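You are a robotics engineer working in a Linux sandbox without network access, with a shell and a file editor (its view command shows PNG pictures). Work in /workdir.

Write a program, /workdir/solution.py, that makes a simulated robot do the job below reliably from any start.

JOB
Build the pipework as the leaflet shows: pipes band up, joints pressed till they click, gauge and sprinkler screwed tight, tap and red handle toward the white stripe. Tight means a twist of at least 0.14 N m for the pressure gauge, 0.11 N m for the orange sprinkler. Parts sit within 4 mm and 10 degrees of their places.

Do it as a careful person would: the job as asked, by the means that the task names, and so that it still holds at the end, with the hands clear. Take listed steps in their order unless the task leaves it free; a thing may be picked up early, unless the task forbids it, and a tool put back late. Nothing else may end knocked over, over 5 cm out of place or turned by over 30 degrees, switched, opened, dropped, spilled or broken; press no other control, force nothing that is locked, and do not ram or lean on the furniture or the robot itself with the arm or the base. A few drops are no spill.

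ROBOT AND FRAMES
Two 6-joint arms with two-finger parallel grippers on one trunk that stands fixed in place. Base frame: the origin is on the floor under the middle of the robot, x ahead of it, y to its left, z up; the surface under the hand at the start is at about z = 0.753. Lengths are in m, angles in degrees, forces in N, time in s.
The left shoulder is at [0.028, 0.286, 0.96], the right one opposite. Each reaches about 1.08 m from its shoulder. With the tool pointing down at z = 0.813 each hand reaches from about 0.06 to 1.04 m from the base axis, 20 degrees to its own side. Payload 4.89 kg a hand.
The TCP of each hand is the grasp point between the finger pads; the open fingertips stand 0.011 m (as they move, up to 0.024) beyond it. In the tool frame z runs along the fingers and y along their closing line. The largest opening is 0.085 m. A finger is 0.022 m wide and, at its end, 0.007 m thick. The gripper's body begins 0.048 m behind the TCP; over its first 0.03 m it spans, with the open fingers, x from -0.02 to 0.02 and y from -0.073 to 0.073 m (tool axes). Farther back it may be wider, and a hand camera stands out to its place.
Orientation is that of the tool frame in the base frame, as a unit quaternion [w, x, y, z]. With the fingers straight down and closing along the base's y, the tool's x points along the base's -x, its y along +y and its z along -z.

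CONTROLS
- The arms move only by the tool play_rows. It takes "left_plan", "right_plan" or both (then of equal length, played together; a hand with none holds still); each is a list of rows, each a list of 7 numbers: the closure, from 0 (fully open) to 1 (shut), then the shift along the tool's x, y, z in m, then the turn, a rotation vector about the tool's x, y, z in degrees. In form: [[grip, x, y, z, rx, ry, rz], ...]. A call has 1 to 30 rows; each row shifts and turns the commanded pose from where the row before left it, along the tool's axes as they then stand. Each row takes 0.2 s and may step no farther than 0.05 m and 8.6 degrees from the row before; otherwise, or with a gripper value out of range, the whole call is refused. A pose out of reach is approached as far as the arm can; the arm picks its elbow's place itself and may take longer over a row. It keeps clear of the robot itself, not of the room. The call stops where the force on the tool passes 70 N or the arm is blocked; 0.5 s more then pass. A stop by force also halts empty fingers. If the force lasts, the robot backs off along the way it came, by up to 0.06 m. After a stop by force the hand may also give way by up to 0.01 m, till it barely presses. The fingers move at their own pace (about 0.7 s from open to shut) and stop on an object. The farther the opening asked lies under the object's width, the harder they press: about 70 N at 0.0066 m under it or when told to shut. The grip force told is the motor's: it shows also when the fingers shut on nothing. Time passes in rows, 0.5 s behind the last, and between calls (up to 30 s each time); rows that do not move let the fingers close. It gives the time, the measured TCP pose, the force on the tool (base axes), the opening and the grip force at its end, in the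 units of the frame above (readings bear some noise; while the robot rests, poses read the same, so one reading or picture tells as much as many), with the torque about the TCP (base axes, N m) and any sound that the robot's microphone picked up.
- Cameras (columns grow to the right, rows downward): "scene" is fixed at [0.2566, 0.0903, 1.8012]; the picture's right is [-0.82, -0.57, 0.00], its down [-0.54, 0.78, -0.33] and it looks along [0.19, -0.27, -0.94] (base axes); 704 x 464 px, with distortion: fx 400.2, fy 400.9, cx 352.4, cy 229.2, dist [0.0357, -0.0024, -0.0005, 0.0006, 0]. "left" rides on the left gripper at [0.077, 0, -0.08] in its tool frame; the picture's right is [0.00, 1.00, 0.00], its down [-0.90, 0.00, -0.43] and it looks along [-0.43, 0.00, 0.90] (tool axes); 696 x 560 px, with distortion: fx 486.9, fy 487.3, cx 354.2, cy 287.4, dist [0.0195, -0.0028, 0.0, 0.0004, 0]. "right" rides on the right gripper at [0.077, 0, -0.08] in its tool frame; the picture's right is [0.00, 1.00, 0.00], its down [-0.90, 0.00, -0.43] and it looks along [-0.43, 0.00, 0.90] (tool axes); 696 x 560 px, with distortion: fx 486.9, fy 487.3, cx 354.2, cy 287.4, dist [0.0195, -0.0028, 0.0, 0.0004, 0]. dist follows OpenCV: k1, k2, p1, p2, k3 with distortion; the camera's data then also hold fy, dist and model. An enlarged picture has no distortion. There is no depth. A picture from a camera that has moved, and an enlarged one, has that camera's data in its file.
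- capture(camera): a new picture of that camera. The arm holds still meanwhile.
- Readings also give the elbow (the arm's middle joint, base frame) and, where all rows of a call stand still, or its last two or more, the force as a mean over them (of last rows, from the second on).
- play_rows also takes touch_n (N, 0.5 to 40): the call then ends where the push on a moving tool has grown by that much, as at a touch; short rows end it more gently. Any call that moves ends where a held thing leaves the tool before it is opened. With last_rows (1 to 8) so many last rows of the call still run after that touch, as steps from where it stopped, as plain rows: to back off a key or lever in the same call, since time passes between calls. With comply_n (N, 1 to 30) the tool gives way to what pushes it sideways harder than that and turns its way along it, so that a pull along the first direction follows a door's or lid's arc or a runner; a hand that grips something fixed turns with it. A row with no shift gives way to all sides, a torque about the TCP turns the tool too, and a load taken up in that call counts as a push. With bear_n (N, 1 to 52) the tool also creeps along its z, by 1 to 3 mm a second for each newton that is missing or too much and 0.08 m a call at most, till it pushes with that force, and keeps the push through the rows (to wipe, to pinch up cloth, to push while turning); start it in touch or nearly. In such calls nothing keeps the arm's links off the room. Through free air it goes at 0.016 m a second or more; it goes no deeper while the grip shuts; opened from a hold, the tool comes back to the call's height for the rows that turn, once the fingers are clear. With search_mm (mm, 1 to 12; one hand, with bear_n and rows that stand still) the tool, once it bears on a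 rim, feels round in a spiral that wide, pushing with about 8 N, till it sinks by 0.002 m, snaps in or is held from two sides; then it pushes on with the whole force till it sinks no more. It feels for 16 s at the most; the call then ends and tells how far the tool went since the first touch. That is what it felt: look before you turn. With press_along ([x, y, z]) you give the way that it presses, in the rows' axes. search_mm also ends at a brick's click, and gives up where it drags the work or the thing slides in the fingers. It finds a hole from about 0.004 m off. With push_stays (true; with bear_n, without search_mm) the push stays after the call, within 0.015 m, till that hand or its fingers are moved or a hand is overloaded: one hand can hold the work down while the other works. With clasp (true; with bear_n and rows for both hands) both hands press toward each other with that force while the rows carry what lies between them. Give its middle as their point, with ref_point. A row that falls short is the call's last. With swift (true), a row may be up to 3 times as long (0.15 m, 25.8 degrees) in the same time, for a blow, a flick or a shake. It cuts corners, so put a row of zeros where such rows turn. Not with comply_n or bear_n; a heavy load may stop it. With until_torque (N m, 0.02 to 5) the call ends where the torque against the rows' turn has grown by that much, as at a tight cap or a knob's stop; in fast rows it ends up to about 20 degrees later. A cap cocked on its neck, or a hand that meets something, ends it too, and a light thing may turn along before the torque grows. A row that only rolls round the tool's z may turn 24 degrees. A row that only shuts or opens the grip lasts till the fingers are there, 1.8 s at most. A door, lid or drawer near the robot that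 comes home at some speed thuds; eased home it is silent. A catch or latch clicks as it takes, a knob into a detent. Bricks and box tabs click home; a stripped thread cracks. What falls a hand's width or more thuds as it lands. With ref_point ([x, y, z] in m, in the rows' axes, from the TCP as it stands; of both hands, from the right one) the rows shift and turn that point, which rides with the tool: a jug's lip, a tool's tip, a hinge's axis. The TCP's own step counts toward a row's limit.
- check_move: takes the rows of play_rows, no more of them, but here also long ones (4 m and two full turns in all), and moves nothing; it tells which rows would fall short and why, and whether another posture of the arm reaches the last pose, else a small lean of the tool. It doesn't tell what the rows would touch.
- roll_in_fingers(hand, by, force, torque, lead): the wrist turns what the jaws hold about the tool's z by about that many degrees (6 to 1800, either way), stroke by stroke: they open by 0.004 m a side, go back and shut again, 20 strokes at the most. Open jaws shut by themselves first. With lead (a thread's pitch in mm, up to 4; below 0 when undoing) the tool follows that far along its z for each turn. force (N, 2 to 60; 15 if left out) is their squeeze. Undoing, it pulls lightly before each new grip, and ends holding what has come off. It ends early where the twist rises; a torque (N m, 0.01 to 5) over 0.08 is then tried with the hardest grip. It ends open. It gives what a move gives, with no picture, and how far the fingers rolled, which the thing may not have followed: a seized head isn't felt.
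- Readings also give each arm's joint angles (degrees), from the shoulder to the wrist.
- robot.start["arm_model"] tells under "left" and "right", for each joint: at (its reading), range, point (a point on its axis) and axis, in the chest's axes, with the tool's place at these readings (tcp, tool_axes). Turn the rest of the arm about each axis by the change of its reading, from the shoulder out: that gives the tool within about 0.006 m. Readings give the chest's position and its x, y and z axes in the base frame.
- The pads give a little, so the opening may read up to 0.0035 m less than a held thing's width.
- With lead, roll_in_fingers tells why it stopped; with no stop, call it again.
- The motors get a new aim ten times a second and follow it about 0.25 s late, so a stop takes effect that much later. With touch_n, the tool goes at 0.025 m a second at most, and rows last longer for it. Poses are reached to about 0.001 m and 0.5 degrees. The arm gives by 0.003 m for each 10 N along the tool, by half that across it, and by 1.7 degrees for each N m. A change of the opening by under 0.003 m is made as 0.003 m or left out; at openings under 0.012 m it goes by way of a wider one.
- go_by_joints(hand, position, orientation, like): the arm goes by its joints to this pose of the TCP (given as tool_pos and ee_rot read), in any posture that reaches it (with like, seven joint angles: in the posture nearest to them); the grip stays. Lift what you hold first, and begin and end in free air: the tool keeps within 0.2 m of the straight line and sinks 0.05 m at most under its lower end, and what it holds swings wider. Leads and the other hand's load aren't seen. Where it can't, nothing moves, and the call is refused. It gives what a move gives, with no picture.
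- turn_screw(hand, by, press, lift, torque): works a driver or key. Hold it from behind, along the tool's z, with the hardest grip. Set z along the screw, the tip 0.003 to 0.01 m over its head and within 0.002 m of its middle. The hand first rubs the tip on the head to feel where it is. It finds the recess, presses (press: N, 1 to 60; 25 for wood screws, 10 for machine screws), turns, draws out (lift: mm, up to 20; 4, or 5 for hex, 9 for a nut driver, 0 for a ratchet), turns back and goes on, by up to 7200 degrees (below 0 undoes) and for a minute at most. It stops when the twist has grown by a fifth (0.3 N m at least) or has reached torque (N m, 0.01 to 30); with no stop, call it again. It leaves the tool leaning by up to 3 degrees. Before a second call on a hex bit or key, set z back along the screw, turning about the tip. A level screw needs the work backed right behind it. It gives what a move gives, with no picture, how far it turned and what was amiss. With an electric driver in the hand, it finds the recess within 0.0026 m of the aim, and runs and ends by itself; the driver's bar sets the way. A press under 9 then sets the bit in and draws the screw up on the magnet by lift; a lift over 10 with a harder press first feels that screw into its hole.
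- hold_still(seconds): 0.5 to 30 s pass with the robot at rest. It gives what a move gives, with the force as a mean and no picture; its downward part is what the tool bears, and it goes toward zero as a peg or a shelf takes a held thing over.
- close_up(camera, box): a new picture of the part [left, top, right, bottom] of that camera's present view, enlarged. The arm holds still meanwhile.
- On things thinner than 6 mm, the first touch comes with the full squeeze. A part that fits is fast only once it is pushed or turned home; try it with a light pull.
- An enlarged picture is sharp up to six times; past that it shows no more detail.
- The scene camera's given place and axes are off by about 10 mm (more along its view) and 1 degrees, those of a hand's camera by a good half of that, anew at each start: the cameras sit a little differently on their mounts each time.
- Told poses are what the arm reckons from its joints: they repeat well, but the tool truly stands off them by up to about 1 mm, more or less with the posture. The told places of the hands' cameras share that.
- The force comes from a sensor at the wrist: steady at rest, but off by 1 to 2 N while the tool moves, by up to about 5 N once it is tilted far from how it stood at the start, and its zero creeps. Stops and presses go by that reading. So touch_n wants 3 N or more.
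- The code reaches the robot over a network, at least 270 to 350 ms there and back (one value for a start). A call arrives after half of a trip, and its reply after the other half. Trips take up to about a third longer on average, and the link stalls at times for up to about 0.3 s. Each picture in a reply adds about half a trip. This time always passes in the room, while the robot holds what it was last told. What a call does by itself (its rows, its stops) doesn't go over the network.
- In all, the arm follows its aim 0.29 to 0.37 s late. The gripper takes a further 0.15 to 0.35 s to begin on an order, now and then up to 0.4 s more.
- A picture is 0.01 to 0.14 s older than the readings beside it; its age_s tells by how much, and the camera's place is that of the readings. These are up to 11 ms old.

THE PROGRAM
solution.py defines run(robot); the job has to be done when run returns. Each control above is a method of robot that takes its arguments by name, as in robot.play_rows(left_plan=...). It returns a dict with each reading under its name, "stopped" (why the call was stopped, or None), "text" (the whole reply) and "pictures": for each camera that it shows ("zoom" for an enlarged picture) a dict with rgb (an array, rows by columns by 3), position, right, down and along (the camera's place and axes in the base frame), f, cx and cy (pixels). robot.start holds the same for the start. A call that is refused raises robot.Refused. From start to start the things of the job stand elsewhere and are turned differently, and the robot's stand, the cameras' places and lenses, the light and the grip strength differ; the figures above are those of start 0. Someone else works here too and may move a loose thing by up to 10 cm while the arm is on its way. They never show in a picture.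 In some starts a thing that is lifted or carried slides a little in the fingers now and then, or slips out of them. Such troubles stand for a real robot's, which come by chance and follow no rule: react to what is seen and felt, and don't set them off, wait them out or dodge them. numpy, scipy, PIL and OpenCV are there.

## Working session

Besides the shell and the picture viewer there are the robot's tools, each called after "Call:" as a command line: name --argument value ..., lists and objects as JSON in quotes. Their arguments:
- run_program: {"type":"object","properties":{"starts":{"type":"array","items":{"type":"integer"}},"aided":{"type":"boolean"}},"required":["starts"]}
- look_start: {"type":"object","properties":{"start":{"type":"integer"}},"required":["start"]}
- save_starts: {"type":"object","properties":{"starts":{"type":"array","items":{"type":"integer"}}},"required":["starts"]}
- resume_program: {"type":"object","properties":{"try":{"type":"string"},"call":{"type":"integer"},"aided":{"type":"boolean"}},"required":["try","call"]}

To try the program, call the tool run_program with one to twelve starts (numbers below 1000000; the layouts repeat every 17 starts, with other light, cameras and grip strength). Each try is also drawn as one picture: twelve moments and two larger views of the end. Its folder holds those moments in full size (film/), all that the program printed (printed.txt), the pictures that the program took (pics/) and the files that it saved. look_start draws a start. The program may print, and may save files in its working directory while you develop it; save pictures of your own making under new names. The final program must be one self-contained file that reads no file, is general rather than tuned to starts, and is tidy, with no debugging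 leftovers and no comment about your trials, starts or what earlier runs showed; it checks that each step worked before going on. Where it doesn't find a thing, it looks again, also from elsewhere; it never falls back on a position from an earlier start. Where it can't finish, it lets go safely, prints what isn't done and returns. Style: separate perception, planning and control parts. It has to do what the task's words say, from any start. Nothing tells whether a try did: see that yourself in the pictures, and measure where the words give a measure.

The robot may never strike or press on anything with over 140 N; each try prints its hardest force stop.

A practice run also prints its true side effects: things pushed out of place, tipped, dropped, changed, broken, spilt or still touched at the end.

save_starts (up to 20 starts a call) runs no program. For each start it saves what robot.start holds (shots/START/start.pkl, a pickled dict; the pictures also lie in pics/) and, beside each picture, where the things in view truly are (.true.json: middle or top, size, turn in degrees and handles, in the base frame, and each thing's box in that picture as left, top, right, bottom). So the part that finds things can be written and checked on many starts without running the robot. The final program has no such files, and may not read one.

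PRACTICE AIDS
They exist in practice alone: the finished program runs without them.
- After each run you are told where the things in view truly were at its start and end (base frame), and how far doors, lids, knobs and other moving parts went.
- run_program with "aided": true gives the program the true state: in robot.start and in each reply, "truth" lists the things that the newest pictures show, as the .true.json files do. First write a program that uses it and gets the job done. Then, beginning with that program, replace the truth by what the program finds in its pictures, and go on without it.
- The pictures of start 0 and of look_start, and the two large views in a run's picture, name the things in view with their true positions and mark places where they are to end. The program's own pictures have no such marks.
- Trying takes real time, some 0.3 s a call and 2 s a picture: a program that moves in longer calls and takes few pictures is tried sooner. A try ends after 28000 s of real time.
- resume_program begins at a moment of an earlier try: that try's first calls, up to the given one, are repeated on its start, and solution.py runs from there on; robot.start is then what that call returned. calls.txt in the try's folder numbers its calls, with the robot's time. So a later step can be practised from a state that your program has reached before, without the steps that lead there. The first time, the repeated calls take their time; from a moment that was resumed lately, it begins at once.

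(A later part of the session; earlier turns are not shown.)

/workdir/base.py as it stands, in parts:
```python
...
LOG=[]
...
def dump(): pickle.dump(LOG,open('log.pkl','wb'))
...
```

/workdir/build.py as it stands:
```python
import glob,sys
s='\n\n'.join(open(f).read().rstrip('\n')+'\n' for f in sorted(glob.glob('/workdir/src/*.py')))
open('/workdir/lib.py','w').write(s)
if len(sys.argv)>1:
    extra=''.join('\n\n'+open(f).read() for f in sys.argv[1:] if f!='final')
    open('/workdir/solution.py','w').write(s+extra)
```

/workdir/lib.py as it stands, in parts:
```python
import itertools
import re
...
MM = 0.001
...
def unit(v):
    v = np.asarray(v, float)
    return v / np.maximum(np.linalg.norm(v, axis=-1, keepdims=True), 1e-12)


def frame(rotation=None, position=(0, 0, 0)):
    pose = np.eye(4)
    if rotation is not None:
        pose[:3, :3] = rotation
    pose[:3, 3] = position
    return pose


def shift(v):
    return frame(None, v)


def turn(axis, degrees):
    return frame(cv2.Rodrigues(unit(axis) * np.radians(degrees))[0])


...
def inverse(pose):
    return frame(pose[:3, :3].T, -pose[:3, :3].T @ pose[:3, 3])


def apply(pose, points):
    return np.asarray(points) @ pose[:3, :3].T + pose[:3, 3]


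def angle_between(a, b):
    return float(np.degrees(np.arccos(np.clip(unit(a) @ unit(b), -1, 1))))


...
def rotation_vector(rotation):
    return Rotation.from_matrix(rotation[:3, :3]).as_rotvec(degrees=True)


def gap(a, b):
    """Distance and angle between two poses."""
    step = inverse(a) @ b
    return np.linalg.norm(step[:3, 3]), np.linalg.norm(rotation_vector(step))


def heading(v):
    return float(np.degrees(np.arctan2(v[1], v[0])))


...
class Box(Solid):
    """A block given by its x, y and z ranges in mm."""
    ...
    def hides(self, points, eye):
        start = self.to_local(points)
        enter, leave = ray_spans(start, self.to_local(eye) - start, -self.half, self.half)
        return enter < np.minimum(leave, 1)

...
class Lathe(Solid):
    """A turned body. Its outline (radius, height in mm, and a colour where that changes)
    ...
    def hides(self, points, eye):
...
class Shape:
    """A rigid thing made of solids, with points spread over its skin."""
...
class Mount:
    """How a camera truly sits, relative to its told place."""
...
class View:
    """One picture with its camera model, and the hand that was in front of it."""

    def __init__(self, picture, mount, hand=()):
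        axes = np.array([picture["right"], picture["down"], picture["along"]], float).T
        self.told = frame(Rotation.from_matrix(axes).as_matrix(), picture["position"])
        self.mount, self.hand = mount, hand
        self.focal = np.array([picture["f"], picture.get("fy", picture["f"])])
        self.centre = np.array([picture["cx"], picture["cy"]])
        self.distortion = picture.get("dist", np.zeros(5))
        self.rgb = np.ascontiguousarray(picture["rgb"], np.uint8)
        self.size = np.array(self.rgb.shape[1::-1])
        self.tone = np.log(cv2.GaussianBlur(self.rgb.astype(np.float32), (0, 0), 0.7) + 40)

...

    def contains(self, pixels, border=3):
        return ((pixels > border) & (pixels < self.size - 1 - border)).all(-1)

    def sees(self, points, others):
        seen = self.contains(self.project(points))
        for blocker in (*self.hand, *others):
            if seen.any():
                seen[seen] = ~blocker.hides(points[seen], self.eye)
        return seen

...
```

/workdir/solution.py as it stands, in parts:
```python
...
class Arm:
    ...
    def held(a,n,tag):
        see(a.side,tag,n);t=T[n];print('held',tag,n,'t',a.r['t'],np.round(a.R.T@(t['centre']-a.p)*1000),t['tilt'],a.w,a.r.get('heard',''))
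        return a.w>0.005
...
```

View /workdir/v/a.jpg

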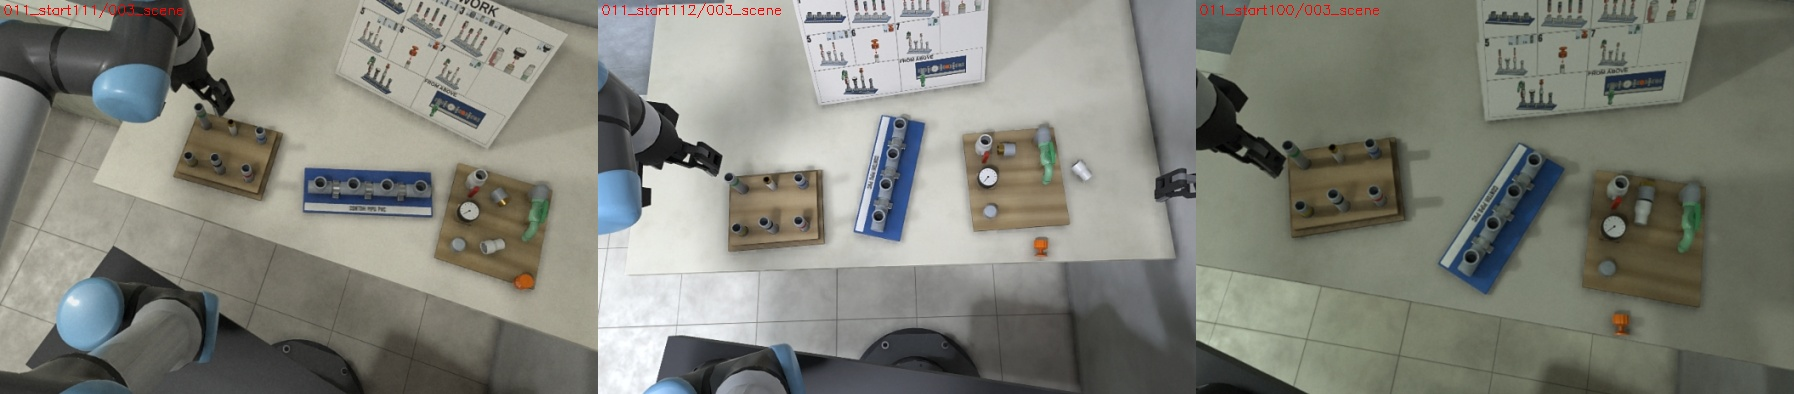

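```bash
cd /workdir
cat > src/20_parts.py <<'E'
# ======================================================================================
# The kit and the leaflet's plan (sizes in mm; a part's z is up as it is built in)
# ======================================================================================

OUTLETS = (-112.5, -37.5, 37.5, 112.5)


def rod(radius, start, end, colour):
    way = np.subtract(end, start)
    length = np.linalg.norm(way)
    return Lathe([(0, 0, colour), (radius, 0), (radius, length), (0, length)], start, way)


def header_shape(plate=8,top=63,ro=14.6,ri=11.3,s0=-52,s1=-33.3,sl=148,hz=30,bot=45,rt=14.6,tl=27):
    solids = [Box((-150, 150), (-55, 55), (0, plate), "blue"),
              Box((-sl, sl), (s0, s1), (plate-.5, plate+.3), "white")]
    for x in OUTLETS:
        solids.append(rod(rt, (x - tl, 0, hz), (x + tl, 0, hz), "grey"))
        solids.append(Lathe([(0, hz, "grey"), (ro, hz), (ro, top), (ri, top, "bore"), (ri, bot), (0, bot)], (x, 0, 0)))
    return Shape(*solids, step=5 * MM)


def pipe_shape(length, band):
    return Shape(Lathe([(8.8, 0, "grey"), (10.8, 0.5), (10.8, length - 32, band),
                        (10.8, length - 20, "grey"), (10.8, length - 0.5), (8.8, length, "bore")]))


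HEADER = header_shape()
PIPE_BOARD = Shape(Box((-110, 110), (-90, 90), (0, 11), "wood"),
                   Box((-102, 102), (-80, 80), (11, 27), "wood"), step=6 * MM)
FITTINGS_BOARD = Shape(Box((-110, 110), (-120, 120), (0, 11), "wood"),
                       Box((-91, -49), (-26, 16), (11, 23.5), "wood"),
                       rod(10, (-70, 75, 11), (-70, 75, 28), "wood"),
                       rod(14.6, (65, 85, 11), (65, 85, 25), "wood"),
                       rod(10, (65, 85, 25), (65, 85, 40), "wood"),
                       rod(7, (65, 25, 11), (65, 25, 50), "wood"), step=6 * MM)
RISER = Shape(Lathe([(5.5, 0, "white"), (7.8, 0), (7.8, 62, "brass"), (7.8, 75), (5.8, 75, "bore")]),
              step=2 * MM)
CAP = Shape(Lathe([(11.3, 0, "grey"), (14.6, 0), (14.6, 21), (10.5, 25.3), (0, 26, "bore"), (0, 18),
                   (11.3, 18)]))
SOCKET = Shape(Lathe([(11.3, 0, "grey"), (14.6, 0), (14.6, 16.5), (15.6, 18.5), (15.6, 26),
                      (14, 26, "brass"), (14, 38), (10.8, 38, "bore")]))
REDUCER = Shape(Lathe([(11.5, 0, "white"), (14.6, 0), (14.6, 20), (11.3, 27), (11.3, 44),
                       (8.4, 44, "bore"), (8.4, 20)]))
SPRINKLER = Shape(Lathe([(8.2, 0, "orange"), (15, 0), (15, 14), (7, 19.5), (4.6, 20), (4.6, 28),
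                         (14.2, 33), (14.2, 35), (0, 36), (0, 12), (8.2, 12)]))
GAUGE = Shape(Lathe([(0, 0, "brass"), (10, 0), (10, 12), (13, 12), (13, 17, "black"), (21, 17.5),
                     (22.5, 20), (22.5, 38), (20.3, 39, "white"), (0, 39)]))
VALVE = Shape(Lathe([(11.3, 0, "white"), (14.6, 0), (14.6, 18), (18, 24), (18, 38), (14.6, 44),
                     (14.6, 62), (11.3, 62, "bore")]),
              rod(7.5, (0, -14, 31), (0, -28, 31), "white"),
              Box((-5.5, 5.5), (-37, -28), (5, 57), "red"))
TAP = Shape(Lathe([(11.3, 0, "grey"), (14.6, 0), (14.6, 43), (12.5, 48), (8, 52.5), (0, 54.6, "bore"),
                   (0, 18), (11.3, 18)]),
            Lathe([(0, 0, "grey"), (14.6, 0), (14.6, 24, "mint"), (15.2, 25), (15.2, 32), (11.5, 32),
                   (11.5, 45), (14, 50), (14, 68), (10.5, 76), (8.8, 76), (8.8, 88), (0, 94)],
                  (0, 0, 40), -Y),
            Lathe([(0, 45, "mint"), (11.3, 45), (11.3, 58), (13, 60), (13, 63), (8.5, 63, "green"),
                   (8.5, 75), (0, 75)], (0, -60, 0)),
            Box((-3.5, 3.5), (-85, -35), (68, 79), "green"),
            rod(8.8, (0, -85, 40), (0, -95, 32), "mint"),
            Lathe([(0, 0, "mint"), (7, 0), (8, 10), (10, 10), (10, 15), (8.8, 16), (8.8, 36), (0, 41)],
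                  (0, -104, 0), (0, 0.28, 0.96)))


def holder(x, y, z):
    return shift(np.array([x, y, z]) * MM)


@dataclass(frozen=True, eq=False)
class Part:
    """One part: where it is stocked, what it goes on, how deep, and how it can be held."""

    name: str
    shape: Shape
    board: str
    stock: np.ndarray | None
    outlet: int
    base: str
    depth: float
    girth: float
    tip_height: float
    waist: float
    twist: float = 0.0
E
cat > src/25_body.py <<'E'
# ======================================================================================
# The robot's body
# ======================================================================================

FULL_OPENING = 85 * MM
CAMERA_PLACE = np.array([0.077, 0, -0.08])
CAMERA_SIGHT = unit([-0.43, 0, 0.903])
CAMERA_PITCH = angle_between(CAMERA_SIGHT, Z)


def pointing_down(yaw, pitch=0.0):
    """A tool orientation; at yaw 0 the camera is on the robot's side of the fingers."""
    return turn(Z, yaw) @ turn(Y, 180 + pitch)


def fingertip_reach(opening):
    """How far the fingertips stand beyond the TCP; they swing on links as they close."""
    return np.sqrt(0.057 ** 2 - (opening / 2 - 0.0045) ** 2) - 0.032


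@functools.cache
def pad_solids(opening_mm):
    inner, tip = opening_mm / 2, fingertip_reach(opening_mm * MM) / MM
    return [Box((-11, 11), (side * inner, side * (inner + 7.5)), (tip - 37.5, tip)) for side in (-1, 1)]


@functools.cache
def hand_solids(opening_mm):
    """Pads, linkage, palm, camera and wrist as blocks in the tool frame."""
    inner, tip = opening_mm / 2, fingertip_reach(opening_mm * MM) / MM
    solids = list(pad_solids(opening_mm))
    for side in (-1, 1):
        solids += [Box((-8, 8), (side * (inner + 5), side * (inner + 14)), (tip - 45, tip - 7)),
                   Box((-16, 16), (side * (inner + 1), side * (inner + 16)), (tip - 56, tip - 38)),
                   Box((-14, 14), (side * (inner + 16), side * (inner + 33)), (tip - 62, tip - 46)),
                   Box((-19, 19), (side * 0.7 * inner, side * (0.6 * inner + 49)), (-55, tip - 56))]
    span = 66 + 0.2 * inner
    return solids + [Box((-20, 20), (-span, span), (-100, -48)),
                     Box((-54, 40), (-40, 40), (-170, -84)),
                     Box((40, 99), (-16, 16), (-125, -76)),
                     Box((-44, 44), (-44, 44), (-300, -170))]


class Linkage:
    """Where an arm's joints lie for a tool pose, with the elbow up and the wrist outward."""

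    def __init__(self, model, chest):
        _, shoulder, _, elbow, wrist, knuckle, _ = np.array(model["point"]) + chest
        across = np.array(model["axis"][1])
        self.root = np.array(model["point"][0]) + chest
        self.upper = np.linalg.norm(elbow - self.root)
        self.fore = np.linalg.norm(wrist - elbow)
        self.offset = (knuckle - wrist) @ across
        to_tool = np.array(model["tcp"]) + chest - knuckle
        self.outward = abs(to_tool @ model["axis"][5])
        self.stem = abs(to_tool @ model["axis"][6])

    def plane(self, position, direction):
        """The hand's root, the arm's forward and sideways directions, and the wrist's axis."""
        hub = position - self.stem * direction
        away = hub - self.root
        lean = np.arcsin(np.clip(self.offset / np.hypot(*away[:2]), -1, 1))
        forward, aside, _ = turn(Z, heading(away) - np.degrees(lean))[:3, :3].T
        return hub, forward, aside, unit(np.cross(direction, aside))

    def roll(self, pose):
        """The last joint's angle."""
        axis = self.plane(pose[:3, 3], pose[:3, 2])[3]
        return float(np.degrees(np.arctan2(axis @ pose[:3, 1], -axis @ pose[:3, 0])))

    def pose(self, position, direction, roll):
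        back = -self.plane(position, direction)[3]
        return frame(np.c_[back, np.cross(direction, back), direction], position) @ turn(Z, roll)

    def joints(self, pose):
        """Elbow, wrist, knuckle and the hand's root, or None outside the comfortable range."""
        hub, forward, aside, axis = self.plane(pose[:3, 3], pose[:3, 2])
        knuckle = hub - self.outward * axis
        wrist = knuckle - self.offset * aside
        out, up = (wrist - self.root) @ forward, wrist[2] - self.root[2]
        span = np.hypot(out, up)
        if (out < 0.16 or span > self.upper + self.fore - 0.025
                or abs(pose[:3, 2] @ aside) > 0.88 or abs(self.roll(pose)) > 168):
            return None
        rise = np.arctan2(up, out) + np.arccos(
            (self.upper ** 2 + span ** 2 - self.fore ** 2) / (2 * self.upper * span))
        elbow = self.root + self.upper * (np.cos(rise) * forward + np.sin(rise) * Z)
        return np.array([elbow, wrist, knuckle, hub])

    def between(self, start, end, fractions):
        """Poses on a straight path that keeps the last joint off its ends."""
        rolls = self.roll(start), self.roll(end)
        return [self.pose(start[:3, 3] + f * (end[:3, 3] - start[:3, 3]),
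                          unit(start[:3, 2] + f * (end[:3, 2] - start[:3, 2])),
                          rolls[0] + f * (rolls[1] - rolls[0])) for f in fractions]
E
sed -i 's/^import itertools/import functools\nimport itertools/' src/10_geometry.py
cat > src/60_arm.py <<'E'
# ======================================================================================
# Control: one arm
# ======================================================================================


class Setback(Exception):
    """A step did not work as planned; it may work when tried afresh."""


class Arm:
    """Moves one hand, and keeps its latest readings and the pose it was last told."""

    GIVE = 0.42 * MM

    def __init__(self, robot, side):
        self.robot, self.side, self.mount = robot, side, Mount()
        self.linkage = Linkage(robot.start["arm_model"][side], np.array(robot.start["chest position"]))
        self.closure, self.load, self.clicked = 0.0, None, False
        self.read(robot.start)
        self.aim = self.pose

    def read(self, reply):
        side = self.side
        rotation = Rotation.from_quat(np.roll(reply[f"{side}_ee_rot"], -1)).as_matrix()
        self.pose = frame(rotation, reply[f"{side}_tool_pos"])
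        self.opening = reply[f"{side}_width"]
        self.force = np.array(reply.get(f"{side}_mean force", reply[f"{side}_force"]))
        self.torque = np.array(reply[f"{side}_wrist_torque"])
        self.stopped = reply["stopped"] or ""
        self.clicked |= bool(re.search("snap|click", str(reply.get("heard", ""))))

    @property
    def position(self):
        return self.pose[:3, 3]

    def play(self, poses, **options):
        """Send the hand through the poses, a row each. False if that was cut short."""
        for first in range(0, len(poses), 30):
            rows = []
            for pose in poses[first:first + 30]:
                step = inverse(self.aim) @ pose
                rows.append([self.closure, *step[:3, 3].tolist(), *rotation_vector(step).tolist()])
                self.aim = pose
            self.read(self.robot.play_rows(**{f"{self.side}_plan": rows}, **options))
            if self.stopped:
                self.aim = self.pose
                return False
        return True

    def glide(self, start, end, stride):
        """Row poses from start to end that speed up and slow down gently."""
        swing_angle = angle_between(start[:3, 2], end[:3, 2])
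        angle = abs(self.linkage.roll(end) - self.linkage.roll(start)) + swing_angle
        for count in itertools.count(max(1, int(angle / 30))):
            time = np.arange(1, count + 1) / count
            poses = self.linkage.between(start, end, time - 0.06 * np.sin(2 * np.pi * time))
            steps = np.array([gap(a, b) for a, b in zip([start] + poses, poses)])
            if (steps.max(0) <= (stride, 8.4)).all():
                return poses

    def move(self, *targets, stride=0.048, exact=False, **options):
        """Go through free air; exact takes out what the arm lags at the end."""
        poses = [pose for start, end in zip((self.aim, *targets), targets)
                 for pose in self.glide(start, end, stride)]
        arrived = self.play(poses + poses[-1:], **options)
        self.aim = self.pose
        distance, angle = gap(self.pose, targets[-1])
        if not arrived or distance > 8 * MM or angle > 3:
            raise Setback(f"the {self.side} hand fell short ({self.stopped or 'out of reach'})")
        if exact and (distance > 0.35 * MM or angle > 0.3):
            self.move(targets[-1])

    def rest(self, rows=2, **options):
        return self.play([self.aim] * rows, **options)

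    def set_opening(self, opening):
        self.closure = float(np.clip(1 - opening / FULL_OPENING, 0, 1))
        self.rest(1)

    def look(self):
        picture = self.robot.capture(camera=self.side)["pictures"][self.side]
        return View(picture, self.mount, self.pose, self.opening)
E
python3 - <<'E'
import re
p='/workdir/src/30_vision.py';s=open(p).read()
a=s.index('    def __init__(self, picture, mount, hand=()):');b=s.index('    def contains(')
s=s[:a]+'''    def __init__(self, picture, mount, tool, opening):
        axes = np.array([picture["right"], picture["down"], picture["along"]], float).T
        self.told = frame(Rotation.from_matrix(axes).as_matrix(), picture["position"])
        self.mount, self.tool, self.opening_mm = mount, tool, round(opening / MM, 1)
        self.lens = np.array([[picture["f"], 0, picture["cx"]],
                              [0, picture.get("fy", picture["f"]), picture["cy"]], [0, 0, 1]])
        self.focal = np.diag(self.lens)[:2]
        raw = np.ascontiguousarray(picture["rgb"], np.uint8)
        self.size = np.array(raw.shape[1::-1])
        straight, _ = cv2.initUndistortRectifyMap(self.lens, np.array(picture.get("dist", [0.0] * 5), float),
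                                                  None, self.lens, raw.shape[1::-1], cv2.CV_32FC2)
        self.rgb = cv2.remap(raw, straight, None, cv2.INTER_CUBIC, borderMode=cv2.BORDER_REPLICATE)
        self.tone = np.log(cv2.GaussianBlur(self.rgb.astype(np.float32), (0, 0), 0.7) + 40)

    @property
    def pose(self):
        return self.told @ self.mount.error

    @property
    def eye(self):
        return self.pose[:3, 3]

    def project(self, points):
        seen = apply(inverse(self.pose), points) @ self.lens.T
        return seen[..., :2] / np.maximum(seen[..., 2:], 1e-3)

'''+s[b:]
s=s.replace('border=3):','border=7):')
s=s.replace('''        for blocker in (*self.hand, *others):
            if seen.any():
                seen[seen] = ~blocker.hides(points[seen], self.eye)
''','''        for other in others:
            seen[seen] = ~other.hides(points[seen], self.eye)
        points, eye = apply(inverse(self.tool), points), apply(inverse(self.tool), self.eye)
        for solid in hand_solids(self.opening_mm)[:10]:
            seen[seen] = ~solid.hides(points[seen], eye)
''')
open(p,'w').write(s)
E
cat > exp.py <<'E'
import pickle,contextlib
def view_pose(target,dist,yaw,pitch):
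    R=pointing_down(yaw,pitch); return shift(np.array(target)-R[:3,:3]@(CAMERA_PLACE+dist*CAMERA_SIGHT))@R
def run(robot):
    with open('log.txt','w') as f, contextlib.redirect_stdout(f): run2(robot)
def run2(robot):
    T={t['name']:t for t in robot.start['truth']};LOG=[]
    L,R=Arm(robot,'left'),Arm(robot,'right')
    print(L.position,R.position)
    def shot(a,tag,pose=None):
        if pose is not None:
            j=a.linkage.joints(pose)
            if j is None: print(a.side,tag,'no ik');return
            try: a.move(pose)
            except Setback as e: print(tag,e)
        r=robot.capture(camera=a.side);T.update({t['name']:t for t in r['truth']})
        LOG.append(dict(tag=tag,side=a.side,tool=a.pose,w=a.opening,pic=r['pictures'][a.side]))
    def cal(a):
        H=np.array(T['pipe header']['centre']);h=heading(H-a.linkage.root)
        for yaw,pitch,d in ((-100,0,.33),(-30,-12,.3),(30,25,.27),(100,0,.33)):
            shot(a,'cal',view_pose(H,d,h+yaw,pitch))
    R.move(shift([0.36,-0.28,1.2])@pointing_down(0))
    for t,p in (([0.6,0.4],25),([0.6,0.15],25),([0.85,0.05],-5)): shot(L,'survey',view_pose([*t,0.753],0.55 if p>0 else 0.63,0,p))
    cal(L)
    P=np.array(T['pipe board']['centre'])
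    for yaw,pitch in ((-40,0),(40,0),(0,30)): shot(L,'pipes',view_pose(P,0.36,yaw,pitch))
    L.set_opening(0.022);shot(L,'pads');L.set_opening(0.045);shot(L,'pads')
    L.move(shift([0.36,0.45,1.2])@pointing_down(0))
    for t,p in (([0.55,-0.25],25),([0.6,-0.05],25),([0.85,-0.15],-5)): shot(R,'survey',view_pose([*t,0.753],0.55 if p>0 else 0.63,0,p))
    cal(R)
    F=np.array(T['fittings board']['centre'])+[-0.04,0,0]
    for yaw,pitch in ((-75,0),(-15,-5),(0,25),(-130,5)): shot(R,'fit',view_pose(F,0.38,yaw,pitch))
    pickle.dump((LOG,T,robot.start),open('log.pkl','wb'))
E
python3 build.py exp.py; python3 - <<'E'
import sys;sys.path.insert(0,'/workdir')
from lib import *
import pickle,types
for s in [0,1,2,4,5,6,7,8,9,10,11,12,13,14,15,16,20]:
    st=pickle.load(open(f'/workdir/shots/{s}/start.pkl','rb'));rb=types.SimpleNamespace(start=st);o=[]
    for side in ('left','right'):
        a=Arm(rb,side);o+=[np.round(a.position,2),round(np.linalg.norm(a.linkage.joints(a.pose)[0]-st[side+'_elbow']),4),round(a.linkage.roll(a.pose),1),st[side+'_joint angles'][-1],st['pictures'][side]['f']]
    print(s,*o)
E
```

```text
0 [0.64 0.15 1.01] 0.0055 -13.8 13.2 486.9 [ 0.5  -0.33  1.03] 0.0081 -4.9 -5.9 486.9
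1 [0.57 0.36 1.1 ] 0.0072 8.0 -8.9 486.9 [ 0.55 -0.1   1.08] 0.0056 21.0 20.3 486.9
2 [0.54 0.38 1.04] 0.0073 10.4 -11.2 486.9 [ 0.6  -0.12  1.03] 0.0054 16.9 16.2 486.9
4 [0.55 0.13 1.06] 0.006 -18.1 17.4 486.9 [ 0.63 -0.48  1.04] 0.0065 -18.3 -19.1 486.9
5 [0.6  0.37 1.09] 0.0068 7.7 -8.5 486.9 [ 0.55 -0.13  1.08] 0.0064 17.7 16.9 486.9
6 [0.53 0.19 1.08] 0.0069 -12.5 11.7 486.9 [ 0.64 -0.44  1.09] 0.0061 -15.0 -15.7 486.9
7 [0.54 0.16 1.11] 0.0073 -14.7 13.9 486.9 [ 0.65 -0.26  1.  ] 0.0058 3.5 2.8 486.9
8 [0.63 0.16 1.06] 0.0061 -12.9 12.2 486.9 [ 0.49 -0.39  1.1 ] 0.0086 -13.4 -14.4 486.9
9 [0.54 0.43 1.04] 0.0073 16.0 -16.9 486.9 [ 0.56 -0.02  1.01] 0.0053 27.4 26.8 486.9
10 [0.52 0.31 1.05] 0.0075 2.0 -2.8 486.9 [ 0.56 -0.07  1.05] 0.0055 23.0 22.3 486.9
11 [0.5  0.26 1.1 ] 0.0077 -4.8 3.8 486.9 [ 0.56 -0.08  1.11] 0.0056 22.5 21.9 486.9
12 [0.7  0.33 1.02] 0.0061 2.9 -3.5 486.9 [ 0.62 -0.29  1.06] 0.0059 -0.1 -0.8 486.9
13 [0.48 0.38 1.05] 0.0086 11.7 -12.7 486.9 [ 0.56 -0.07  1.04] 0.0059 23.4 22.7 486.9
14 [0.56 0.25 1.07] 0.0067 -4.4 3.6 486.9 [ 0.55 -0.24  1.02] 0.0069 6.1 5.3 486.9
15 [0.6  0.42 1.02] 0.0064 13.8 -14.6 486.9 [ 0.56 -0.05  1.1 ] 0.0058 25.0 24.4 486.9
16 [0.64 0.46 1.08] 0.0063 16.8 -17.5 486.9 [ 0.62 -0.14  1.07] 0.0058 14.8 14.1 486.9
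20 [0.57 0.18 1.03] 0.0062 -12.4 11.6 486.9 [ 0.66 -0.31  1.02] 0.0058 -1.3 -1.9 486.9
```

```bash
cd /workdir && ls && cat build.py && wc -l src/*.py && cat exp.py
```

```text
base.py
build.py
cal6r.pkl
exp.py
lib.py
meas.py
mont.py
pics
runs
shots
solution.py
src
start0
tools_show.py
v
import glob,sys
s='\n\n'.join(open(f).read().rstrip('\n')+'\n' for f in sorted(glob.glob('/workdir/src/*.py')))
open('/workdir/lib.py','w').write(s)
if len(sys.argv)>1:
    extra=''.join('\n\n'+open(f).read() for f in sys.argv[1:] if f!='final')
    open('/workdir/solution.py','w').write(s+extra)
  275 src/10_geometry.py
   84 src/20_parts.py
   95 src/25_body.py
  191 src/30_vision.py
   82 src/60_arm.py
  727 total
import pickle,contextlib
def view_pose(target,dist,yaw,pitch):
    R=pointing_down(yaw,pitch); return shift(np.array(target)-R[:3,:3]@(CAMERA_PLACE+dist*CAMERA_SIGHT))@R
def run(robot):
    with open('log.txt','w') as f, contextlib.redirect_stdout(f): run2(robot)
def run2(robot):
    T={t['name']:t for t in robot.start['truth']};LOG=[]
    L,R=Arm(robot,'left'),Arm(robot,'right')
    print(L.position,R.position)
    def shot(a,tag,pose=None):
        if pose is not None:
            j=a.linkage.joints(pose)
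            if j is None: print(a.side,tag,'no ik');return
            try: a.move(pose)
            except Setback as e: print(tag,e)
        r=robot.capture(camera=a.side);T.update({t['name']:t for t in r['truth']})
        LOG.append(dict(tag=tag,side=a.side,tool=a.pose,w=a.opening,pic=r['pictures'][a.side]))
    def cal(a):
        H=np.array(T['pipe header']['centre']);h=heading(H-a.linkage.root)
        for yaw,pitch,d in ((-100,0,.33),(-30,-12,.3),(30,25,.27),(100,0,.33)):
            shot(a,'cal',view_pose(H,d,h+yaw,pitch))
    R.move(shift([0.36,-0.28,1.2])@pointing_down(0))
    for t,p in (([0.6,0.4],25),([0.6,0.15],25),([0.85,0.05],-5)): shot(L,'survey',view_pose([*t,0.753],0.55 if p>0 else 0.63,0,p))
    cal(L)
    P=np.array(T['pipe board']['centre'])
    for yaw,pitch in ((-40,0),(40,0),(0,30)): shot(L,'pipes',view_pose(P,0.36,yaw,pitch))
    L.set_opening(0.022);shot(L,'pads');L.set_opening(0.045);shot(L,'pads')
    L.move(shift([0.36,0.45,1.2])@pointing_down(0))
    for t,p in (([0.55,-0.25],25),([0.6,-0.05],25),([0.85,-0.15],-5)): shot(R,'survey',view_pose([*t,0.753],0.55 if p>0 else 0.63,0,p))
    cal(R)
    F=np.array(T['fittings board']['centre'])+[-0.04,0,0]
    for yaw,pitch in ((-75,0),(-15,-5),(0,25),(-130,5)): shot(R,'fit',view_pose(F,0.38,yaw,pitch))
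    pickle.dump((LOG,T,robot.start),open('log.pkl','wb'))
```

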